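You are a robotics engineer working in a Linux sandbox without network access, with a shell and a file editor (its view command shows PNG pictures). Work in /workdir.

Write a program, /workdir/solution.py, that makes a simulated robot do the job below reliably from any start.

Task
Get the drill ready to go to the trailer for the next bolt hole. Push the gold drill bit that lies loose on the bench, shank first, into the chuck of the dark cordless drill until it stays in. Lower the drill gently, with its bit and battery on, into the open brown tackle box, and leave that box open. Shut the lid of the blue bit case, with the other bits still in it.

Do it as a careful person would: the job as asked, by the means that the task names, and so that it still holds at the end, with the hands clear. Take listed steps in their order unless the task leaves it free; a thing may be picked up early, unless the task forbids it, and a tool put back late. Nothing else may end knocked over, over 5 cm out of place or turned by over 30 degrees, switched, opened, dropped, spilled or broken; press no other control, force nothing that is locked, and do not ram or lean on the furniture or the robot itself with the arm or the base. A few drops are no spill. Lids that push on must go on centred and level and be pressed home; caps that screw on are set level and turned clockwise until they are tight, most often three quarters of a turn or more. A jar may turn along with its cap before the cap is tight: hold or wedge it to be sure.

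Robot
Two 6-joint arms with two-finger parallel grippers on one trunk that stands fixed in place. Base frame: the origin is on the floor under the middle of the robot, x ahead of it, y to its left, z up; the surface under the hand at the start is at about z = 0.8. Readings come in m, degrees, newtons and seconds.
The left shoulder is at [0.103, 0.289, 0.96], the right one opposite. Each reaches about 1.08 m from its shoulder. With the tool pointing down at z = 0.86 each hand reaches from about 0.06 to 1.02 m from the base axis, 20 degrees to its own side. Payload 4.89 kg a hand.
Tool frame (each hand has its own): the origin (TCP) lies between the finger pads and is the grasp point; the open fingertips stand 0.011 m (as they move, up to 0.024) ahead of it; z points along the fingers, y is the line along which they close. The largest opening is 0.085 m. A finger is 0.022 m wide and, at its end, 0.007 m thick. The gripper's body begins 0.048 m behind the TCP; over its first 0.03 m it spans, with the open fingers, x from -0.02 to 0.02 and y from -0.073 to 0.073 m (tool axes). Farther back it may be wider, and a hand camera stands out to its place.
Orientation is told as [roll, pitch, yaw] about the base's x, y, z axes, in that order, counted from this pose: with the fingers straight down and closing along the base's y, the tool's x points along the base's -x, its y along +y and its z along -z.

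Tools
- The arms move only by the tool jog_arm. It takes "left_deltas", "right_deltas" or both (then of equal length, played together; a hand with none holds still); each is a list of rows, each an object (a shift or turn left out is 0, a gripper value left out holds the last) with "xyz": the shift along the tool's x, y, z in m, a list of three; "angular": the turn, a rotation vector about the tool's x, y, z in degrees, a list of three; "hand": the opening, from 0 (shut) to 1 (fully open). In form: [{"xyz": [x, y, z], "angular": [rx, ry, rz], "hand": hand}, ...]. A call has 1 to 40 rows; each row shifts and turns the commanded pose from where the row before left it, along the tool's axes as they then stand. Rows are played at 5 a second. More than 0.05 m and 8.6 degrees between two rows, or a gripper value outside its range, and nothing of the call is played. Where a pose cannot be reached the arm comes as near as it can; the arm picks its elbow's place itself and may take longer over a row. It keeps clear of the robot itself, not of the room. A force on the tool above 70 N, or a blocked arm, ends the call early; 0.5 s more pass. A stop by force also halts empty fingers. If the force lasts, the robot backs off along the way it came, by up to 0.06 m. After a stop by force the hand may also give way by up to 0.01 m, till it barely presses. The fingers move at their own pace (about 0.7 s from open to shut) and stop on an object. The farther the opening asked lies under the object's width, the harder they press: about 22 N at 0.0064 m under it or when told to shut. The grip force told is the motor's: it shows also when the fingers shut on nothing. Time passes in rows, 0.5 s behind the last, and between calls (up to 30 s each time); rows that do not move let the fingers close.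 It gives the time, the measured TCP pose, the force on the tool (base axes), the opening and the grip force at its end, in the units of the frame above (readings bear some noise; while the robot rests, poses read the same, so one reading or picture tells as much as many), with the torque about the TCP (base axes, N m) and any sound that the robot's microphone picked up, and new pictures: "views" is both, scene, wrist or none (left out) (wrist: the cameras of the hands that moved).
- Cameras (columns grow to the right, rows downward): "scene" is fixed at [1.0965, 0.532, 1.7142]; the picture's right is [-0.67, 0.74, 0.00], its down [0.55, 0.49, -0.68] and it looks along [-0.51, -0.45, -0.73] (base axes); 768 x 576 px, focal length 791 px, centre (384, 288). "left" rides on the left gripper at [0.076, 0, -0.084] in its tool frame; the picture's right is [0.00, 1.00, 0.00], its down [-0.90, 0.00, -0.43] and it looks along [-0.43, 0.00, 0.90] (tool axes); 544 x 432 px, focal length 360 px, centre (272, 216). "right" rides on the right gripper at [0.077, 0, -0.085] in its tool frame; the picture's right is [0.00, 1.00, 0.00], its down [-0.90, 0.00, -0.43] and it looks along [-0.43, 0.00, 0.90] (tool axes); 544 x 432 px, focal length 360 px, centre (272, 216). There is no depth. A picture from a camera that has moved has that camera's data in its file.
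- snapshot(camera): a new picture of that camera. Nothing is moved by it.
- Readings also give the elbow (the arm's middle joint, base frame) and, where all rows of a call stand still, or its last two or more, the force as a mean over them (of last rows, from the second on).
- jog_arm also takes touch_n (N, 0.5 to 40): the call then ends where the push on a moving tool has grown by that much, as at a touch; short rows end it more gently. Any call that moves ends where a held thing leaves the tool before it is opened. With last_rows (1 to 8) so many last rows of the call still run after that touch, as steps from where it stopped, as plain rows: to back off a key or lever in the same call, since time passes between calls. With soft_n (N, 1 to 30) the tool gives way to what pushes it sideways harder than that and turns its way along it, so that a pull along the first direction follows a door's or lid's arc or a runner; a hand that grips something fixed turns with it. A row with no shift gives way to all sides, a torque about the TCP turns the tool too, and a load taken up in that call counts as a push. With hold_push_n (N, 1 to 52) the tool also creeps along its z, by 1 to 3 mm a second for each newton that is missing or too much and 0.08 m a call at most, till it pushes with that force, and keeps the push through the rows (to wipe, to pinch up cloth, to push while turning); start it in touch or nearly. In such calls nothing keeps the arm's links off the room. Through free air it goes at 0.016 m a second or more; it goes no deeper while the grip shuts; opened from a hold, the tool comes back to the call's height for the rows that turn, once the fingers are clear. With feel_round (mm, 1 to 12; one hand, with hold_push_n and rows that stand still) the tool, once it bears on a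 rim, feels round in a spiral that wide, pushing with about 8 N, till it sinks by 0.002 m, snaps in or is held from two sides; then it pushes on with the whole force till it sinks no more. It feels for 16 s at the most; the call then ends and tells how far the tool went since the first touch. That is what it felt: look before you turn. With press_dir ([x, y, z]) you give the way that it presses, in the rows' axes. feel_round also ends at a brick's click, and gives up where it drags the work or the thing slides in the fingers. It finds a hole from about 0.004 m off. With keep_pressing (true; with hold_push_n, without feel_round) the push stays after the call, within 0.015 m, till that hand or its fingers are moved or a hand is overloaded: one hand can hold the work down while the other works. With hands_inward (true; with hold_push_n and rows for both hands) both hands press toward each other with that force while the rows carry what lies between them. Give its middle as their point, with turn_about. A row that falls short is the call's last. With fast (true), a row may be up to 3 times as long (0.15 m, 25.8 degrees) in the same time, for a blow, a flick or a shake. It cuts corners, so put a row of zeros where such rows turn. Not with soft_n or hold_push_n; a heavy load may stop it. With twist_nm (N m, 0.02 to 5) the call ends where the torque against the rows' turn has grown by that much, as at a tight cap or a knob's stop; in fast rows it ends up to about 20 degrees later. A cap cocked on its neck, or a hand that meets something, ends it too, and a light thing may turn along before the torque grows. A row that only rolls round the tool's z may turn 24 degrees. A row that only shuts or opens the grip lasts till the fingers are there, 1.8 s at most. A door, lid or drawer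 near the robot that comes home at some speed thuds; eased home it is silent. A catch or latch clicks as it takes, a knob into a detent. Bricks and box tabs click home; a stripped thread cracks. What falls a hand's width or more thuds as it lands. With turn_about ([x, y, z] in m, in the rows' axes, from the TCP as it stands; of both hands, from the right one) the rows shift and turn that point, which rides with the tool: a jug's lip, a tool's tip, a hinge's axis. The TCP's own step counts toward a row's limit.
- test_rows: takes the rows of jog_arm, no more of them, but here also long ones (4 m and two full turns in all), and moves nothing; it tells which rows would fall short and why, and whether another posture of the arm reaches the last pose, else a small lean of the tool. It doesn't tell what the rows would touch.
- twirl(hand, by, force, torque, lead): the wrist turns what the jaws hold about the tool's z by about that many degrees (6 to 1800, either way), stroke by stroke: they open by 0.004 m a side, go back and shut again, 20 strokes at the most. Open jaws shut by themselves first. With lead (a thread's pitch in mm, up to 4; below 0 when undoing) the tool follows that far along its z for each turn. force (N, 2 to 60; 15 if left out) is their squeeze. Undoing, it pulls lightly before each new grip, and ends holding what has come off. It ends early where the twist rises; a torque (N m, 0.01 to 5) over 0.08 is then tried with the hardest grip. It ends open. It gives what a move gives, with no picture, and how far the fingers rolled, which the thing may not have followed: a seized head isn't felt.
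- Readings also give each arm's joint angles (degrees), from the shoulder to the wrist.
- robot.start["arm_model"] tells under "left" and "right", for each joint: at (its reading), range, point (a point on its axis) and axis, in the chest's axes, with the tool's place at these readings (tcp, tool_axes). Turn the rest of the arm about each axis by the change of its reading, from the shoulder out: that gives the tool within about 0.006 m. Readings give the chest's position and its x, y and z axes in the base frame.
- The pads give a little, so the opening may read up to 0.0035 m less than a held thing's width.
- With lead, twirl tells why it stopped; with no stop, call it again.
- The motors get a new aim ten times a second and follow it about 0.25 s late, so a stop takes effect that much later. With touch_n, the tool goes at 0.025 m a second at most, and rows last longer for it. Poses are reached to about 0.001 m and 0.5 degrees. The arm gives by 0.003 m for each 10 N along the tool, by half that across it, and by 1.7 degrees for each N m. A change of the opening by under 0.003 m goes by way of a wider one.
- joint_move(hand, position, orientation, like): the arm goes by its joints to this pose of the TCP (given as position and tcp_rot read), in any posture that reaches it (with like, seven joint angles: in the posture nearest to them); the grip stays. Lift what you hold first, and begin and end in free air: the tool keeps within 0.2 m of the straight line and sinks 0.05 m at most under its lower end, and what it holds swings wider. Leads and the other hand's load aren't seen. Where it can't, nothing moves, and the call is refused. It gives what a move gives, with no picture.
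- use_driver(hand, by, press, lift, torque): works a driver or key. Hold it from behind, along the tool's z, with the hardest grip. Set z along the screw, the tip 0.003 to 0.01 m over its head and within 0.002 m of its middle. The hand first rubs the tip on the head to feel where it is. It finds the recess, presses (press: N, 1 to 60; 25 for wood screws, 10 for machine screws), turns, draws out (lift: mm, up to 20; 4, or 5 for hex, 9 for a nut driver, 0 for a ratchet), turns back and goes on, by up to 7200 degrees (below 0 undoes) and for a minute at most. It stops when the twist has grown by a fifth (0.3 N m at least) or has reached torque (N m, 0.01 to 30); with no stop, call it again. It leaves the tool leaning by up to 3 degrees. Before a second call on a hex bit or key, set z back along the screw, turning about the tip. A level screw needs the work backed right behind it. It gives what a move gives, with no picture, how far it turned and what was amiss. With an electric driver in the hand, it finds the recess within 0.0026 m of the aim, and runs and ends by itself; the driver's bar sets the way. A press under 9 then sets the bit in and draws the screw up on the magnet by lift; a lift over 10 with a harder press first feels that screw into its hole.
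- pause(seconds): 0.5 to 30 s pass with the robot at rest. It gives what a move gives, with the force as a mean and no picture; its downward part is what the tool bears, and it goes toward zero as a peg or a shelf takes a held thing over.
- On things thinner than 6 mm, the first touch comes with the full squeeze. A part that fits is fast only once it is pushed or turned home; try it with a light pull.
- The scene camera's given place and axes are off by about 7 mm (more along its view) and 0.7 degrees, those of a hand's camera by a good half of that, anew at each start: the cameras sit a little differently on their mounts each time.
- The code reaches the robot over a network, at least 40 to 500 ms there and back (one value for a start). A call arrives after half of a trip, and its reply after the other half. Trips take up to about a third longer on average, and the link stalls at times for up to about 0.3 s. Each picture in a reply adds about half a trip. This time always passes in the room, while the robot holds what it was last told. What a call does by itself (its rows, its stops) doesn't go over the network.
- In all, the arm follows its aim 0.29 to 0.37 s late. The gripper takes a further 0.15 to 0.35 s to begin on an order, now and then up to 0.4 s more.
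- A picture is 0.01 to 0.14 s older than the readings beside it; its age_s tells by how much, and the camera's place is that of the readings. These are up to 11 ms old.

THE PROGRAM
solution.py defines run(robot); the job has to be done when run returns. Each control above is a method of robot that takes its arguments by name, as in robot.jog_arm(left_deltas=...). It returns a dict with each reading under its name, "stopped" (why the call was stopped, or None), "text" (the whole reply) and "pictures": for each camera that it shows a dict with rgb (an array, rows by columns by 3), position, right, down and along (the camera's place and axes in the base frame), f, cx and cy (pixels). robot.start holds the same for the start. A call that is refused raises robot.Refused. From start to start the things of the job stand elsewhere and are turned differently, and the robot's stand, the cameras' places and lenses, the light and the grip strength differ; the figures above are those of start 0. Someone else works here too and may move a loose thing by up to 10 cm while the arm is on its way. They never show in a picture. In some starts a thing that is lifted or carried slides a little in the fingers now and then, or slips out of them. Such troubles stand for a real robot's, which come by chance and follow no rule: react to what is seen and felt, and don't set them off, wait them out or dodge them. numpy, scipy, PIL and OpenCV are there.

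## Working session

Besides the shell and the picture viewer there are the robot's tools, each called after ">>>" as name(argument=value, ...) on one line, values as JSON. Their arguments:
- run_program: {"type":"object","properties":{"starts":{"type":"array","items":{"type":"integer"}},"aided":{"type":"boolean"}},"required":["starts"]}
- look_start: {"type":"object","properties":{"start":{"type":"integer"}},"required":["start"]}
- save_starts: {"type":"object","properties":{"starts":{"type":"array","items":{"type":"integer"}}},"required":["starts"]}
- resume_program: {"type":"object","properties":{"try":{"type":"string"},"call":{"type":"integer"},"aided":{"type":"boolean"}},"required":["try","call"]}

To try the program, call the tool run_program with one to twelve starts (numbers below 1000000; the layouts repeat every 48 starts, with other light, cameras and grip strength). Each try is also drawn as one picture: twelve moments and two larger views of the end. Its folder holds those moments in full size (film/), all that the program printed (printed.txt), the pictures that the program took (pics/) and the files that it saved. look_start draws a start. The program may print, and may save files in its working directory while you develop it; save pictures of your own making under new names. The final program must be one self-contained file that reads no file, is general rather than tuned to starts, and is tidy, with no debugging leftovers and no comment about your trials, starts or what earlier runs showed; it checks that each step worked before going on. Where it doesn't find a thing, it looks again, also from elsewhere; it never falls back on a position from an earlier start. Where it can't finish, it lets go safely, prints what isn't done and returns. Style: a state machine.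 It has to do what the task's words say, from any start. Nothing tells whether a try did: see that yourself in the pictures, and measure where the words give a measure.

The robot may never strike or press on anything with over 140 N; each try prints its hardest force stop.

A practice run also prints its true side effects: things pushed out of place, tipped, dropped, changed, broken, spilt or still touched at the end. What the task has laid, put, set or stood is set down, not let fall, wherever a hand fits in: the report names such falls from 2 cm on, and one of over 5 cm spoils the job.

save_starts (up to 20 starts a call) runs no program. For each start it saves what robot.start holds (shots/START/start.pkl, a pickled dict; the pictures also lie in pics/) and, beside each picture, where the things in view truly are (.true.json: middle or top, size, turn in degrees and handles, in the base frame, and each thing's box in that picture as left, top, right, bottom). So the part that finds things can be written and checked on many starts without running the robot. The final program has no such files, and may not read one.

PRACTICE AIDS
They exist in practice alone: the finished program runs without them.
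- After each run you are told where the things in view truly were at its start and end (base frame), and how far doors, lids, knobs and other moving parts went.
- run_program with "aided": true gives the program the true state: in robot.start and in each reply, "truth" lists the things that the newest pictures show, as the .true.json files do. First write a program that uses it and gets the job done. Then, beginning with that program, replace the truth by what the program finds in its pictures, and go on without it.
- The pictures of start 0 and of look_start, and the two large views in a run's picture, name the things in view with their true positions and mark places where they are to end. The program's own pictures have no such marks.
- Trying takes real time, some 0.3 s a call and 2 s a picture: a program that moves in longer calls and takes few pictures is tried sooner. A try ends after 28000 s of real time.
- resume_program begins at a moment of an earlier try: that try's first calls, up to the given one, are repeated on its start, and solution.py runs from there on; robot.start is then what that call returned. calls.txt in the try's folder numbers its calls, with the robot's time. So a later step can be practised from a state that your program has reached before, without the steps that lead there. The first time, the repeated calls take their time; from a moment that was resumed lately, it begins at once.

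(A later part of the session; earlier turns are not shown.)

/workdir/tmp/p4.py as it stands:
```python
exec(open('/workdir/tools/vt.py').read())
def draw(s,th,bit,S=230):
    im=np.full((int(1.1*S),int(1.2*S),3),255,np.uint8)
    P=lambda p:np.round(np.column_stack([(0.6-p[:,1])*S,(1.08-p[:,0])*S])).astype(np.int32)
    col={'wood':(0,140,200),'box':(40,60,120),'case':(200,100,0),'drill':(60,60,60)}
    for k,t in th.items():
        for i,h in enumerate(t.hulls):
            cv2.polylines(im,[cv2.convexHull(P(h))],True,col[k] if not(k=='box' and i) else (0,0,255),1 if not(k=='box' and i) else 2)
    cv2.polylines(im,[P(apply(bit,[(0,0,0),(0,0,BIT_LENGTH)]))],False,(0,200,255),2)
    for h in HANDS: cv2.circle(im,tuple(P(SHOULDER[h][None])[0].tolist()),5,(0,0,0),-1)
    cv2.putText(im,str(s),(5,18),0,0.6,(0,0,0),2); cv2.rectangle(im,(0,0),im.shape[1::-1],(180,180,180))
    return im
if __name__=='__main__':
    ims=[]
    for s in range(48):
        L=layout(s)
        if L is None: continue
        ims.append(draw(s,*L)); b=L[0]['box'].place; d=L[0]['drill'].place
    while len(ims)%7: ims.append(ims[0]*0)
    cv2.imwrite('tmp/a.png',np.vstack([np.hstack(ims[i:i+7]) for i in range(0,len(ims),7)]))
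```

```bash
cd /workdir && ls && ls src tools && wc -l src/*.py && cat tmp/p11.py
```

```text
pics
runs
shots
solution.py
src
start0
tmp
tools
src:
a_geometry.py
b_arm.py
c_things.py
d_plan.py
e_driver.py
f_views.py
g_find.py
h_tasks.py
i_lookout.py
j_job.py

tools:
base_explore.py
brief.py
data.py
dev0.py
dev1.py
dev2.py
dev3.py
ed.py
explore_test.py
layouts.py
mk.sh
mkx.sh
montage.py
off.py
pic.py
replay.py
survey.py
t1.py
t2.py
t3.py
t4.py
truth.py
vt.py
   133 src/a_geometry.py
    95 src/b_arm.py
   114 src/c_things.py
   155 src/d_plan.py
   100 src/e_driver.py
   234 src/f_views.py
   313 src/g_find.py
   310 src/h_tasks.py
   273 src/i_lookout.py
   373 src/j_job.py
  2100 total
exec(open('/workdir/tools/vt.py').read())
exec(open('/workdir/tmp/p4.py').read().split('\n',1)[1].split("if __name__")[0])
import time
ims=[]
for s in ([int(a) for a in sys.argv[1:]] or range(48)):
    L=layout(s)
    if L is None: continue
    th,bit=L; c=apply(bit,0.058*EZ); S=Scene(bit=Thing('bit',(c[0],c[1],135.)),**th); t=time.time(); out=[]; im=draw(s,th,bit)
    for k in range(7):
        m=S.best_move()
        if m:
            take,leave=m; inside=S.in_box(leave.drill.frame)
            p=S.space(take.hand,take.grip.width,skip=['drill'],load=S.drill_spheres(inverse(take.grip.tool))).path(take.loaded[-1],leave.loaded[-1])
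            p0=S.space(take.hand,take.grip.opening).path(PARKED[take.hand],take.empty[-1])
            S=replace(S,drill=leave.drill); p1=S.space(take.hand,take.grip.opening).path(leave.empty[-1],PARKED[take.hand])
            out.append('%s:%s%s'%(take.hand[0],'BOX' if inside else 'rest%d'%leave.drill.rest,[None if q is None else len(q) for q in (p0,p,p1)]))
            P=lambda p:np.round(np.column_stack([(0.6-p[:,1])*230,(1.08-p[:,0])*230])).astype(np.int32)
            for h in leave.drill.hulls: cv2.polylines(im,[cv2.convexHull(P(h))],True,(0,170,0) if leave.drill.rest==0 else (200,0,200),1)
            if inside: break
        elif not S.fitted and S.drill.rest==0:
            c,r=S.best_bit_grasp()
            if r is None: out.append('NO BIT'); break
            h,tr=r; held=inverse(tr[0])@S.bit.frame; c2,tool=S.best_insertion(h,held,tr[-1])
            p=S.space(h,0.009,load=carried(BIT_SPHERES,held)).path(tr[-1],pose(0.045*S.drill.frame[:3,2])@tool)
            out.append('%s:bit %.1f %s'%(h[0],c,None if p is None else len(p))); S=replace(S,bit=None,fitted=True)
        else: out.append('STUCK'); break
    tr,c=lid_tracks(S.case); lid=[(c+shortage(S.space(h,0,skip=['case'],touched=S.case.blocks[:1]).room_at(tr).min(1))).min() for h in HANDS]
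    print(s,*out,'lid',np.round(lid,1),'%.0fs'%(time.time()-t),flush=True); ims.append(im)
while len(ims)%7: ims.append(ims[0]*0)
if 0: cv2.imwrite('tmp/a.png',np.vstack([np.hstack(ims[i:i+7]) for i in range(0,len(ims),7)]))
```

```bash
cd /workdir && (OMP_NUM_THREADS=1 python tmp/p11.py $(seq 0 23) > tmp/p11_c0.txt 2>&1 &) ; (OMP_NUM_THREADS=1 python tmp/p11.py $(seq 24 47) > tmp/p11_c1.txt 2>&1 &) ; cat src/a_geometry.py src/b_arm.py src/c_things.py
```

```text
"""Gets the cordless drill ready: pushes the loose bit into its chuck, lowers the drill into the open
tackle box and shuts the bit case.

All things are found in the hand cameras' pictures, by fitting their shapes to colours and edges.
The job itself is the state machine `Job` at the end of this file:

    survey, decide --> pick_bit, present_bit, insert_bit, press_bit, (press_tip,) try_bit --> survey
                   --> take_drill, carry_drill, set_drill_down --> survey
                   --> shut_case --> survey
                   --> finish

The drill's three states also serve to move it on the bench where its chuck, its handle or the bit
cannot be got at. A state whose check fails raises `Setback`, which leads through `recover` to a new survey.
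"""

import functools
import itertools
from dataclasses import dataclass, replace

import cv2
import numpy as np
from scipy.ndimage import binary_dilation, map_coordinates
from scipy.optimize import least_squares
from scipy.spatial import ConvexHull
from scipy.spatial.transform import Rotation

# ======================================================================================
# Geometry: poses are 4 x 4 matrices, lengths are in metres and angles in degrees.
# ======================================================================================

EX, EY, EZ = np.eye(3)
HANDS = ("left", "right")


def unit(v):
    v = np.asarray(v, float)
    return v / np.maximum(np.linalg.norm(v, axis=-1, keepdims=True), 1e-12)


def pose(position=(0, 0, 0), rotation=np.eye(3)):
    position, rotation = np.asarray(position, float), np.asarray(rotation, float)
    out = np.zeros(np.broadcast_shapes(position.shape[:-1], rotation.shape[:-2]) + (4, 4))
    out[..., :3, :3], out[..., :3, 3], out[..., 3, 3] = rotation, position, 1
    return out


def turn(axis, degrees, about=(0, 0, 0)):
    """The pose that turns space about an axis through a point."""
    vector = unit(axis) * np.radians(np.asarray(degrees, float))[..., None]
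    rotation = Rotation.from_rotvec(vector.reshape(-1, 3)).as_matrix()
    rotation = rotation.reshape(vector.shape + (3,))
    return pose(about - rotation @ np.asarray(about, float), rotation)


def aimed(position, z, x):
    """The pose at a position whose z is given and whose x comes nearest to the given x."""
    z = unit(z)
    x = unit(x - z * np.sum(x * z, axis=-1, keepdims=True))
    return pose(position, np.stack(np.broadcast_arrays(x, np.cross(z, x), z), axis=-1))


def placed(place):
    """The pose of an (x, y, yaw) on the floor plan."""
    place = np.asarray(place, float)
    return pose(place * (1, 1, 0), turn(EZ, place[..., 2])[..., :3, :3])


def nudge(values):
    """The pose of a shift followed by a rotation vector."""
    return pose(values[:3], Rotation.from_rotvec(values[3:], degrees=True).as_matrix())


def inverse(poses):
    back = np.swapaxes(poses[..., :3, :3], -1, -2)
    return pose(-(back @ poses[..., :3, 3:])[..., 0], back)


def apply(poses, points):
    points = np.asarray(points, float)
    if points.ndim == 1:
        return poses[..., :3, :3] @ points + poses[..., :3, 3]
    return points @ np.swapaxes(poses[..., :3, :3], -1, -2) + poses[..., None, :3, 3]


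def turn_between(a, b):
    """The rotation vector that leads from pose a to pose b, in the axes of a."""
    return Rotation.from_matrix(a[:3, :3].T @ b[:3, :3]).as_rotvec(degrees=True)


def gap(a, b):
    """The distance and the angle between two poses."""
    return np.linalg.norm(a[:3, 3] - b[:3, 3]), np.linalg.norm(turn_between(a, b))


def line(a, b, step=0.01, angle=3.0):
    """Even steps from pose a (left out) to pose b."""
    distance, degrees = gap(a, b)
    count = max(1, int(np.ceil(max(distance / step, degrees / angle) - 1e-6)))
    share = np.arange(1, count + 1)[:, None] / count
    turns = Rotation.from_rotvec(share * turn_between(a, b), degrees=True).as_matrix()
    return pose(a[:3, 3] + share * (b[:3, 3] - a[:3, 3]), a[:3, :3] @ turns)


def beads(a, b, radius, count):
    """A row of spheres (x, y, z, radius) from a to b."""
    return np.column_stack([np.linspace(a, b, count), np.full(count, radius)])


def carried(spheres, frame):
    return np.column_stack([apply(frame, spheres[:, :3]), spheres[:, 3]])


def block(low, high, frame=np.eye(4), rounding=0.0):
    """A cuboid between two corners in a frame, as (pose of its middle, half sizes, rounding)."""
    low, high = np.asarray(low, float), np.asarray(high, float)
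    return frame @ pose((low + high) / 2), np.abs(high - low) / 2, rounding


def rod(a, b, radius):
    """The capsule round the line from a to b, as a rounded cuboid."""
    along = np.subtract(b, a)
    return block(np.full(3, -radius), radius + np.linalg.norm(along) * EZ,
                 aimed(a, along, np.array([0.31, 0.53, 0.79])), radius)


def moved(blocks, frame):
    return [(frame @ middle, half, rounding) for middle, half, rounding in blocks]


def grown(blocks, by):
    return [(middle, half + by, rounding + by) for middle, half, rounding in blocks]


# ======================================================================================
# The arms: kinematics, and the spheres that stand for their links and hands.
# ======================================================================================

SHOULDER = {"left": np.array([0.06, 0.42, 0.96]), "right": np.array([0.06, -0.42, 0.96])}
INWARD = {"left": -1.0, "right": 1.0}
UPPER_ARM, FOREARM, WRIST_ASIDE, WRIST_AHEAD, WRIST_TO_TCP = 0.425, 0.392, 0.134, 0.1, 0.2421
# The joints' ranges; the wrist's swing toward its own forearm ends sooner than the other way.
JOINT_LOW = {"left": np.array([-160, -88, 10, -60, 35, -172.0]),
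             "right": np.array([-160, -88, 10, -60, 14, -172.0])}
JOINT_HIGH = {"left": np.array([160, 108, 156, 220, 166, 172.0]),
              "right": np.array([160, 108, 156, 220, 145, 172.0])}
TOOL_DOWN = np.diag([-1.0, 1.0, -1.0])
FULL_OPENING = 0.085
PAD_HALF_WIDTH = 0.011
CAMERA_MOUNT = aimed((0.0769, 0, -0.08465), (-0.4297, 0, 0.9030), EY)
ARM_MARGIN, HAND_MARGIN = 0.008, 0.003
# For each link: the two points of `forward` that it joins, its radius and its number of spheres.
LINKS = ((0, 1, 0.056, 8), (1, 2, 0.062, 4), (3, 4, 0.041, 14), (5, 6, 0.043, 6),
         (7, 8, 0.043, 4), (9, 10, 0.042, 5))
LINK_RADII = np.concatenate([np.full(count, radius) for _, _, radius, count in LINKS])


def fingertip(opening):
    """How far the fingertips stand ahead of the TCP at an opening."""
    return 0.0244 - 0.0134 * (opening / FULL_OPENING) ** 2.6


def forward(hand, joints):
    """The tool's poses and the middles of the link spheres for rows of joint angles."""
    heading, lift, elbow, pitch, swing, roll = np.radians(joints).T[..., None]
    out = np.cos(heading) * EX + np.sin(heading) * EY
    left = np.cross(EZ, out)
    inward = INWARD[hand] * left
    upper = SHOULDER[hand] + UPPER_ARM * (np.sin(lift) * out + np.cos(lift) * EZ)
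    fore = upper + FOREARM * (np.sin(lift + elbow) * out + np.cos(lift + elbow) * EZ)
    dip = lift + elbow - pitch
    ahead = np.cos(dip) * out - np.sin(dip) * EZ
    bend = fore + WRIST_ASIDE * inward
    wrist = bend + WRIST_AHEAD * ahead
    z = np.sin(swing) * np.cross(left, ahead) + np.cos(swing) * left
    x = -np.cos(roll) * ahead - np.sin(roll) * np.cross(ahead, z)
    ends = (SHOULDER[hand] + 0.138 * inward, upper + 0.138 * inward, upper, upper + 0.007 * inward,
            fore + 0.007 * inward, fore - 0.015 * inward, bend, bend - 0.015 * ahead, wrist,
            wrist - 0.02 * z, wrist + 0.085 * z)
    links = [np.linspace(ends[a], ends[b], count, axis=1) for a, b, _, count in LINKS]
    return aimed(wrist + WRIST_TO_TCP * z, z, x), np.concatenate(links, axis=1)


def wrist_reach(joints):
    """How far out the wrist stands; where this is small, the arm cannot follow the tool sideways."""
    lift, elbow, pitch = np.radians(joints).T[1:4]
    return UPPER_ARM * np.sin(lift) + FOREARM * np.sin(lift + elbow) + WRIST_AHEAD * np.cos(lift + elbow - pitch)


def joints_for(hand, tools):
    """Joint angles for rows of tool poses; NaN where a pose is out of reach."""
    x, z = tools[:, :3, 0], tools[:, :3, 2]
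    wrist = tools[:, :3, 3] - WRIST_TO_TCP * z - SHOULDER[hand]
    with np.errstate(invalid="ignore"):
        reach = np.sqrt(wrist[:, 0] ** 2 + wrist[:, 1] ** 2 - WRIST_ASIDE ** 2)
        heading = np.arctan2(wrist[:, 1], wrist[:, 0]) - np.arctan2(INWARD[hand] * WRIST_ASIDE, reach)
        out = np.cos(heading)[:, None] * EX + np.sin(heading)[:, None] * EY
        dip = np.arctan2(-np.sum(z * out, 1), -z[:, 2])
        swing = np.arccos(np.sum(z * np.cross(EZ, out), 1))
        far, high = reach - WRIST_AHEAD * np.cos(dip), wrist[:, 2] + WRIST_AHEAD * np.sin(dip)
        elbow = np.arccos((far ** 2 + high ** 2 - UPPER_ARM ** 2 - FOREARM ** 2)
                          / (2 * UPPER_ARM * FOREARM))
    lift = np.arctan2(far, high) - np.arctan2(FOREARM * np.sin(elbow), UPPER_ARM + FOREARM * np.cos(elbow))
    ahead = np.cos(dip)[:, None] * out - np.sin(dip)[:, None] * EZ
    roll = np.arctan2(-np.sum(x * np.cross(ahead, z), 1), -np.sum(x * ahead, 1))
    return np.degrees(np.column_stack([heading, lift, elbow, lift + elbow - dip, swing, roll]))


def hand_spheres(opening):
    """The gripper and its camera as spheres in the tool frame, margins included."""
    tip, half = fingertip(opening), opening / 2
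    body = [beads((0, 0, -0.160), (0, 0, -0.128), 0.040, 2),
            beads((0, -0.020, -0.068), (0, 0.020, -0.068), 0.020, 3),
            beads((0, -0.028, -0.094), (0, 0.028, -0.094), 0.020, 3),
            beads((0.026, 0, -0.112), (0.054, 0, -0.116), 0.013, 2),
            [(0.084, 0, -0.098, 0.021)]]
    fingers = []
    for side in (-1, 1):
        body.append(beads((-0.043, side * 0.009, -0.091), (-0.043, side * 0.009, -0.109), 0.013, 2))
        body.append(beads((0, side * (half + 0.020), tip - 0.053),
                          (0, side * (0.050 + 0.2 * half), -0.061 - 0.5 * half), 0.017, 3))
        for x in (-0.007, 0, 0.007):
            fingers.append([(x, side * (half + 0.004), tip - 0.004, 0.004)])
        for x in (-0.0055, 0.0055):
            fingers.append(beads((x, side * (half + 0.0065), tip - 0.012),
                                 (x, side * (half + 0.008), tip - 0.036), 0.0065, 3))
    return np.vstack([np.vstack(body) + (0, 0, 0, HAND_MARGIN), *fingers])


# ======================================================================================
# The things of the job: their sizes and shapes, each in its own frame. Blocks stand for them
# in planning; hulls (the corners of convex parts) stand for them in pictures.
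# ======================================================================================

BENCH_Z = 0.8


def slab(low, high, rounding=0.0, frame=np.eye(4)):
    """The hull of a cuboid whose edges along z are rounded."""
    angles = np.radians(np.add.outer([0, 90, 180, 270], [0, 45, 90] if rounding else [45])).ravel()
    around = np.column_stack([np.cos(angles), np.sin(angles)])
    quarter = np.repeat([(1, 1), (0, 1), (0, 0), (1, 0)], len(around) // 4, axis=0)
    rim = np.where(quarter, np.subtract(high[:2], rounding), np.add(low[:2], rounding)) + rounding * around
    return apply(frame, [(x, y, z) for z in (low[2], high[2]) for x, y in rim])


def spindle(*stations, y=0.0):
    """The hull of a round body along z, from its (z, radius) stations."""
    return np.array([(radius * np.cos(a), y + radius * np.sin(a), z)
                     for z, radius in stations for a in np.arange(12) * np.pi / 6])


def prism(half_width, *outline):
    """The hull of an outline in (y, z), drawn out to both sides along x."""
    return np.array([(x, y, z) for x in (-half_width, half_width) for y, z in outline])


# The bench's frame lies at the inner foot of its backboard's free end; x runs along that board.
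# Its blocks are the top, the backboard and the steel post.
BENCH_TOP = slab((0.0, -0.80, BENCH_Z), (1.3, 0.0, BENCH_Z))
BOARD_HULLS = [slab((0, 0, BENCH_Z), (1.3, 0.025, BENCH_Z + 0.15))]
BENCH_BLOCKS = [block((-0.3, -1.2, 0.6), (2, 0.3, BENCH_Z)),
                block((-0.005, -0.005, 0.6), (2, 0.03, BENCH_Z + 0.155)),
                block((0.70, -0.40, BENCH_Z), (0.88, -0.26, BENCH_Z + 0.28))]

# The box's frame lies under its middle; x points to its hinge.
# Its blocks are the four walls, and the open lid with its tab and its handle.
BOX_X, BOX_Y, BOX_WALL, BOX_FLOOR, BOX_RIM = 0.130, 0.150, 0.004, BENCH_Z + 0.004, BENCH_Z + 0.19
BOX_LID = pose((0.127, 0, BOX_RIM + 0.015)) @ turn(EY, 98)
BOX_HULLS = [slab((-0.129, -0.149, BENCH_Z), (0.129, 0.149, BOX_RIM), 0.018),
             slab((-0.260, -0.147, -0.012), (0.0, 0.147, -0.002), 0.008, BOX_LID)]
BOX_BLOCKS = [block((-BOX_X, -BOX_Y, BENCH_Z), (BOX_WALL - BOX_X, BOX_Y, BOX_RIM)),
              block((BOX_X - BOX_WALL, -BOX_Y, BENCH_Z), (BOX_X + 0.005, BOX_Y, BOX_RIM + 0.015)),
              block((-BOX_X, -BOX_Y, BENCH_Z), (BOX_X, BOX_WALL - BOX_Y, BOX_RIM)),
              block((-BOX_X, BOX_Y - BOX_WALL, BENCH_Z), (BOX_X, BOX_Y, BOX_RIM)),
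              block((-0.266, -BOX_Y, -0.016), (0.004, BOX_Y, 0.004), BOX_LID),
              block((-0.282, -0.04, -0.016), (-0.25, 0.04, 0.004), BOX_LID),
              block((-0.145, -0.072, 0.0), (-0.112, 0.072, 0.048), BOX_LID)]

# The case's frame lies under the middle of its hinge; x points to its front.
CASE_HINGE, CASE_DEPTH, CASE_HALF = np.array([0, 0, BENCH_Z + 0.02]), 0.143, 0.085


def case_lid(angle):
    return pose(CASE_HINGE) @ turn(EY, -angle)


def case_hulls(angle):
    return [slab((0.003, -CASE_HALF, BENCH_Z), (CASE_DEPTH, CASE_HALF, BENCH_Z + 0.02), 0.014),
            slab((0.003, -CASE_HALF, 0.0), (CASE_DEPTH, CASE_HALF, 0.005), 0.010, case_lid(angle))]


def case_blocks(angle):
    return [block((-0.005, -0.088, BENCH_Z), (0.17, 0.088, BENCH_Z + 0.025)),
            block((0.0, -0.088, -0.004), (0.160, 0.088, 0.010), case_lid(angle))]


# The drill's frame lies in the chuck's mouth: z points out of the chuck, y away from the battery.
DRILL_HULLS = [
    spindle((0.0, 0.012), (-0.010, 0.017)),
    spindle((-0.010, 0.018), (-0.018, 0.020), (-0.053, 0.020)),
    spindle((-0.053, 0.023), (-0.080, 0.026)),
    spindle((-0.080, 0.027), (-0.100, 0.029), (-0.170, 0.028), (-0.181, 0.020), y=0.001),
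    slab((-0.017, -0.137, 0.020), (0.017, -0.091, 0.135), 0.016, turn(EX, 90)),
    prism(0.008, (-0.065, -0.090), (-0.065, -0.072), (-0.030, -0.066), (-0.030, -0.090)),
    prism(0.031, (-0.154, -0.124), (-0.154, -0.024), (-0.143, -0.027), (-0.135, -0.065), (-0.135, -0.124)),
    prism(0.037, (-0.205, -0.116), (-0.205, 0.001), (-0.180, 0.001), (-0.154, -0.027), (-0.154, -0.116))]
DRILL_BLOCKS = [
    block((-0.016, -0.016, -0.030), (0.016, 0.016, 0.0), rounding=0.008),
    block((-0.021, -0.021, -0.075), (0.021, 0.021, -0.008), rounding=0.015),
    block((-0.027, -0.027, -0.100), (0.027, 0.027, -0.052), rounding=0.015),
    block((-0.029, -0.030, -0.182), (0.029, 0.036, -0.080), rounding=0.015),
    block((-0.014, -0.040, -0.090), (0.014, -0.025, -0.058)),
    block((-0.031, -0.037, -0.106), (0.031, -0.027, -0.092)),
    block((-0.008, -0.066, -0.090), (0.008, -0.040, -0.070)),
    block((-0.031, -0.154, -0.125), (0.031, -0.131, -0.055)),
    block((-0.031, -0.154, -0.055), (0.031, -0.138, -0.024)),
    block((-0.037, -0.205, -0.116), (0.037, -0.154, -0.027)),
    block((-0.037, -0.205, -0.030), (0.037, -0.180, 0.001)),
    block((-0.037, -0.037, -0.020), (0.037, 0.0, 0.002), pose((0, -0.155, -0.026)) @ turn(EX, -45))]
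DRILL_HANDLE = block((-0.0215, -0.140, -0.138), (0.0215, -0.020, -0.072), rounding=0.010)
DRILL_SPHERES = np.vstack(
    [beads((0, 0, -0.016), (0, 0, -0.060), 0.021, 3), beads((0, 0.002, -0.085), (0, 0.002, -0.157), 0.031, 5),
     beads((0, -0.045, -0.114), (0, -0.130, -0.114), 0.024, 4)]
    + [beads((x, *a), (x, *b), 0.012, count) for x in (-0.029, 0.029) for a, b, count in
       (((-0.197, -0.108), (-0.197, -0.007), 8), ((-0.182, -0.007), (-0.146, -0.034), 3),
        ((-0.172, -0.108), (-0.144, -0.116), 2))])
# The ways in which the drill can lie: on its back with the chuck up, on either side, or on its battery.
ON_BACK, UPRIGHT = 0, 3
DRILL_RESTS = [pose((0, 0, BENCH_Z + 0.176)) @ turn(EX, 18.9),
               *[pose((0, 0, BENCH_Z + 0.028)) @ turn(EY, side * 90) @ turn(EZ, -side * 3.3) for side in (-1, 1)],
               pose((0, 0, BENCH_Z + 0.205)) @ turn(EX, 90)]

# The bit's frame lies in the end of its shank; z points to its tip.
BIT_LENGTH, BIT_RADIUS, CHUCK_DEPTH = 0.116, 0.0045, 0.022
BIT_HULL = spindle((0, BIT_RADIUS), (BIT_LENGTH - 0.003, BIT_RADIUS), (BIT_LENGTH, 0.001))
BIT_BLOCK = rod((0, 0, 0), BIT_LENGTH * EZ, BIT_RADIUS)
BIT_SPHERES = beads(0.004 * EZ, (BIT_LENGTH - 0.004) * EZ, BIT_RADIUS + 0.002, 10)
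SEATED = pose((0, 0, -CHUCK_DEPTH))
# The loose bit lies on the bench, or in the box if it has fallen there.
BIT_RESTS = [pose((-BIT_LENGTH / 2, 0, floor + BIT_RADIUS)) @ turn(EY, 90) for floor in (BENCH_Z, BOX_FLOOR)]
```

```bash
cd /workdir && cat src/d_plan.py src/e_driver.py
```

```text
# ======================================================================================
# Planning: clearance among cuboids, and paths through joint space.
# ======================================================================================

STAND = [block((-0.13, -0.56, 0.70), (0.17, 0.56, 0.80)), block((-0.13, -0.04, 0.8), (-0.05, 0.04, 2.0))]
JOINT_SWEEP = np.array([1.0, 1.0, 0.8, 0.5, 0.4, 0.2])


def arm_blocks(hand, tool):
    """An arm at rest as cuboids; the last of them holds its fingers."""
    links = forward(hand, joints_for(hand, tool[None]))[1][0]
    ends = np.cumsum([0] + [count for *_, count in LINKS])
    blocks = [rod(links[a], links[b - 1], LINK_RADII[a]) for a, b in zip(ends[:-1], ends[1:])]
    return blocks + [block((-0.056, -0.045, -0.16), (0.04, 0.045, -0.075), tool),
                     block((0.04, -0.025, -0.13), (0.107, 0.025, -0.075), tool),
                     block((-0.021, -0.075, -0.11), (0.021, 0.075, -0.048), tool),
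                     block((-0.021, -0.075, -0.048), (0.021, 0.075, 0.025), tool)]


def sphere_gaps(middles, radii, blocks):
    """For each row of spheres, the least gap to each cuboid that is anywhere near."""
    low, high = middles.min(axis=(0, 1)), middles.max(axis=(0, 1))
    middles, gaps = middles.astype(np.float32), [np.ones(len(middles))]
    for frame, half, rounding in blocks:
        axes = frame[:3, :3]
        if np.all(np.abs(((low + high) / 2 - frame[:3, 3]) @ axes) < half + (high - low) / 2 @ np.abs(axes) + 0.11):
            over = np.abs((middles - frame[:3, 3].astype(np.float32)) @ axes.astype(np.float32))
            over -= (half - rounding).astype(np.float32)
            inside = np.minimum(np.maximum(np.maximum(over[..., 0], over[..., 1]), over[..., 2]), 0)
            np.maximum(over, 0, out=over)
            distance = np.sqrt(np.einsum("...i,...i", over, over)) + inside
            gaps.append((distance - radii).min(axis=1) - rounding)
    return np.column_stack(gaps)


class Space:
    """One arm among obstacles. `load` is what it holds, as spheres in the tool frame;
    `touched` are obstacles that the fingers and the load, but nothing else, may meet;
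    `mishaps` are tool poses where something went wrong, and count as tight places, then as closed ones."""

    def __init__(self, hand, blocks, opening, load=(), touched=(), mishaps=()):
        self.hand, self.blocks, self.touched = hand, list(blocks) + STAND, list(touched)
        self.low, self.high = JOINT_LOW[hand], JOINT_HIGH[hand]
        self.mishaps = joints_for(hand, np.reshape(mishaps, (-1, 4, 4)))
        self.spheres = hand_spheres(opening)
        self.bulky = np.nonzero(self.spheres[:, 2] < -0.03)[0]
        self.outer = np.arange(0, len(self.spheres), 5)
        self.load = np.arange(len(self.spheres), len(self.spheres) + len(load))
        self.spheres = np.vstack([self.spheres, *load])

    def gaps(self, joints):
        """For rows of joint angles: the gaps beyond the margins to the obstacles, to the arm itself
        and to the joints' limits; -1 where out of range."""
        slack = np.column_stack([0.0015 * np.minimum(joints - self.low, self.high - joints),
                                 0.5 * (wrist_reach(joints) - 0.06)])
        valid = np.all(slack >= 0, axis=1)
        if not valid.any():
            return np.full((len(joints), 1), -1.0)
        tools, links = forward(self.hand, joints[valid])
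        spots, radii = apply(tools, self.spheres[:, :3]), self.spheres[:, 3]
        pairs = ((self.outer, slice(0, 24, 2), 0.020), (self.load, slice(0, 32), 0.030),
                 (self.load, slice(32, 35), 0.012))
        own = [(np.linalg.norm(spots[:, part, None] - links[:, None, reach], axis=-1)
                - radii[part, None] - LINK_RADII[reach]).min(axis=(1, 2), initial=1) - margin
               for part, reach, margin in pairs]
        repeats = np.all(np.abs(joints[valid, None] - self.mishaps) * JOINT_SWEEP < 6, axis=2).sum(axis=1)
        gaps = np.column_stack([sphere_gaps(links[:, 3:], LINK_RADII[3:] + ARM_MARGIN, self.blocks + self.touched),
                                sphere_gaps(spots, radii, self.blocks),
                                sphere_gaps(spots[:, self.bulky], radii[self.bulky], self.touched),
                                *own, slack[valid], 0.08 * 0.25 ** repeats - 0.002])
        out = np.full((len(joints), gaps.shape[1]), -1.0)
        out[valid] = gaps
        return out

    def room(self, joints):
        return np.concatenate([self.gaps(joints[k:k + 400]).min(axis=1) for k in range(0, len(joints), 400)] or [[]])

    def room_at(self, tools):
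        """The clearance at tool poses, in an array of any shape."""
        return self.room(joints_for(self.hand, tools.reshape(-1, 4, 4))).reshape(tools.shape[:-2])

    def escape(self, start, way, distance):
        """Tool poses that lead from a pose along a direction, swerving and tilting to keep some
        room, and the least room that they leave; they end early where none is left."""
        aside = np.vstack([np.zeros(3), *[k * aimed(EZ, way, np.array([1, 0.1, 0]))[:3, :2].T for k in (1, -1)]])
        shifts = pose(0.01 * unit(way) + 0.004 * aside)[:, None]
        tilts = np.array([np.eye(4)] + [turn(axis, k) for axis in np.eye(3) for k in (1.8, -1.8)])
        effort = np.add.outer(np.arange(5) > 0, 1.5 * (np.arange(7) > 0)).ravel() * 4e-6
        track, least = [start], float(self.room_at(start))
        while len(track) <= distance / 0.01 and least >= 0:
            options = (shifts @ track[-1] @ tilts).reshape(-1, 4, 4)
            gaps = self.gaps(joints_for(self.hand, options))
            best = np.argmin((np.maximum(0.018 - gaps, 0) ** 2 + np.maximum(0.004 - gaps, 0) * 0.05).sum(axis=1) + effort)
            track.append(options[best])
            least = min(least, gaps[best].min())
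        return np.array(track), least

    def path(self, start, goal, rooms=(0.03, 0.01, 0.0), allowed=None):
        """Tool poses that lead from one pose to another with the first of some clearances that can be had,
        or None. `allowed` tells for tool poses whether they may be passed."""
        ends = joints_for(self.hand, np.array([start, goal]))
        ends[0] = np.clip(ends[0], self.low, self.high)
        at_ends = self.room(ends)
        if np.isnan(ends).any() or at_ends[1] < 0:
            return None
        for room in rooms:
            def free(a, b):
                joints = self.between(a, b)
                away = np.abs((joints[:, None] - ends) * JOINT_SWEEP).max(axis=2)
                clear = self.room(joints) >= np.minimum(room, (at_ends - 0.002 + 0.0012 * away).min(axis=1))
                return clear if allowed is None else clear & allowed(forward(self.hand, joints)[0])
            corners = self.search(ends, free)
            if corners is not None:
                joints = np.vstack([self.between(a, b) for a, b in zip(corners[:-1], corners[1:])])
                return forward(self.hand, joints)[0]
        return None

    @staticmethod
    def between(a, b):
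        count = int(np.abs((b - a) * JOINT_SWEEP).max() / 1.0) + 1
        return np.linspace(a, b, count + 1)[1:]

    def search(self, ends, free):
        """Grows a tree from either end until they join, then cuts the corners."""
        if free(*ends).all():
            return ends
        random = np.random.default_rng(0)
        low = np.maximum(self.low, ends.min(axis=0) - (30, 45, 35, 35, 35, 40))
        high = np.minimum(self.high, ends.max(axis=0) + (30, 10, 30, 35, 35, 40))
        trees = [[[ends[0]]], [[ends[1]]]]

        def grow(tree, target):
            branch = min(tree, key=lambda b: np.abs((b[-1] - target) * JOINT_SWEEP).sum())
            clear = free(branch[-1], target)
            reached = len(clear) if clear.all() else int(np.argmin(clear)) - 2
            if reached > 0:
                tree.append(branch + [self.between(branch[-1], target)[reached - 1]])
            return reached > 0, clear.all()

        for attempt in range(300):
            one, other = trees[attempt % 2], trees[1 - attempt % 2]
            if grow(one, random.uniform(low, high))[0] and grow(other, one[-1][-1])[1]:
                corners = trees[0][-1] + trees[1][-1][-2::-1]
                break
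        else:
            return None
        for _ in range(40):
            if len(corners) > 2:
                i, j = np.sort(random.choice(len(corners) - 1, 2, replace=False))
                a, b = (corners[k] + random.uniform() * (corners[k + 1] - corners[k]) for k in (i, j))
                if free(a, b).all():
                    corners = corners[:i + 1] + [a, b] + corners[j + 1:]
        return corners


# ======================================================================================
# The robot's controls, in terms of poses.
# ======================================================================================

TOUCHED = "force on the tool changed"


class Setback(Exception):
    """A step did not work out; the state machine looks again and decides anew."""


def pieces(start, poses, length, degrees):
    """Poses split into stretches of about a length or a turn."""
    steps = [max(np.divide(gap(a, b), (length, degrees))) for a, b in zip([start, *poses], poses)]
    shares = np.cumsum(steps) * np.ceil(sum(steps)) / (sum(steps) + 1e-6)
    return np.split(np.asarray(poses), 1 + np.nonzero(np.diff(shares.astype(int)))[0])


class Driver:
    """Moves the arms along poses and keeps the newest readings. `drift` corrects a hand's readings
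    by what its last picture told of its pose."""

    def __init__(self, robot):
        self.robot, self.reading = robot, robot.start
        self.drift = {hand: np.eye(4) for hand in HANDS}

    def tool_as_read(self, hand):
        angles = Rotation.from_euler("xyz", self.reading[hand + "_tcp_rot"], degrees=True)
        return pose(self.reading[hand + "_position"], angles.as_matrix() @ TOOL_DOWN)

    def tool(self, hand):
        return self.drift[hand] @ self.tool_as_read(hand)

    def opening(self, hand):
        return self.reading[hand + "_gripper_width"]

    def force(self, hand):
        """The mean force on the tool at rest."""
        self.reading = self.robot.pause(seconds=0.8)
        return np.array(self.reading[hand + "_mean force"])

    def jog(self, hand, rows, **options):
        """Plays rows; gives the reason for a stop, or None."""
        for first in range(0, len(rows), 40):
            self.reading = self.robot.jog_arm(**{hand + "_deltas": rows[first:first + 40]}, **options)
            if self.reading["stopped"]:
                return self.reading["stopped"]
        return None

    def follow(self, hand, poses, step=0.04, angle=7.5, **options):
        """Leads the tool through poses, easing in and out; gives the reason for a stop, or None."""
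        track = [self.tool(hand)]
        for goal in poses:
            track.extend(line(track[-1], goal, step / 8, angle / 8))
        rows_to = np.cumsum([0] + [max(np.divide(gap(a, b), (step, angle))) for a, b in zip(track, track[1:])])
        marks, here = [], 0.0
        while here < rows_to[-1] - 1e-6:
            here += min(1.0, 0.35 + 0.5 * here, 0.25 + 0.4 * (rows_to[-1] - here))
            marks.append(min(np.searchsorted(rows_to, here - 1e-6), len(track) - 1))
        rows = []
        for a, b in zip([0] + marks, marks):
            rows.append({"xyz": apply(inverse(track[a]), track[b][:3, 3]).tolist(),
                         "angular": turn_between(track[a], track[b]).tolist()})
        return self.jog(hand, rows + [{}], **options)

    def lead(self, hand, poses, length=0.25, **options):
        """Follows poses piece by piece, so that errors do not add up. A stop is a setback, but a touch
        only if it is felt twice: a load that shifts in the fingers gives a jolt as well."""
        track = np.vstack([line(a, b) for a, b in zip([self.tool(hand), *poses], poses)])
        for piece in pieces(self.tool(hand), track, length, 250 * length):
            stop = self.follow(hand, piece, **options)
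            if stop and TOUCHED in stop:
                stop = self.follow(hand, self.rest_of(hand, piece), **options)
            if stop or np.any(np.greater(gap(self.tool(hand), piece[-1]), (0.015, 5))):
                raise Setback(stop or f"the {hand} hand fell short")

    def rest_of(self, hand, track):
        """The part of a track that still lies ahead of a hand."""
        nearest = np.argmin([np.dot(gap(self.tool(hand), step), (1, 0.002)) for step in track])
        return track[min(nearest + 1, len(track) - 1):]

    def glide(self, hand, poses, touch_n=5):
        """Follows poses slowly through a tight place; a touch is a setback."""
        self.lead(hand, poses, 0.06, step=0.005, angle=1.5, touch_n=touch_n)

    def settle(self, hand, goal, within=0.0007):
        """Takes out what a move has left of the way to its goal."""
        for _ in range(3):
            if np.any(np.greater(gap(self.tool(hand), goal), (within, 600 * within))):
                self.glide(hand, [goal])

    def inch(self, hand, shift):
        """A small step in the base's axes; gives the mean force after it."""
        stop = self.jog(hand, [{"xyz": (shift @ self.tool(hand)[:3, :3]).tolist()}] + [{}] * 4)
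        if stop:
            raise Setback(stop)
        return np.array(self.reading[hand + "_mean force"])

    def grip(self, hand, *openings):
        self.jog(hand, [{"hand": float(np.clip(opening / FULL_OPENING, 0, 1))} for opening in openings] + [{}])
```

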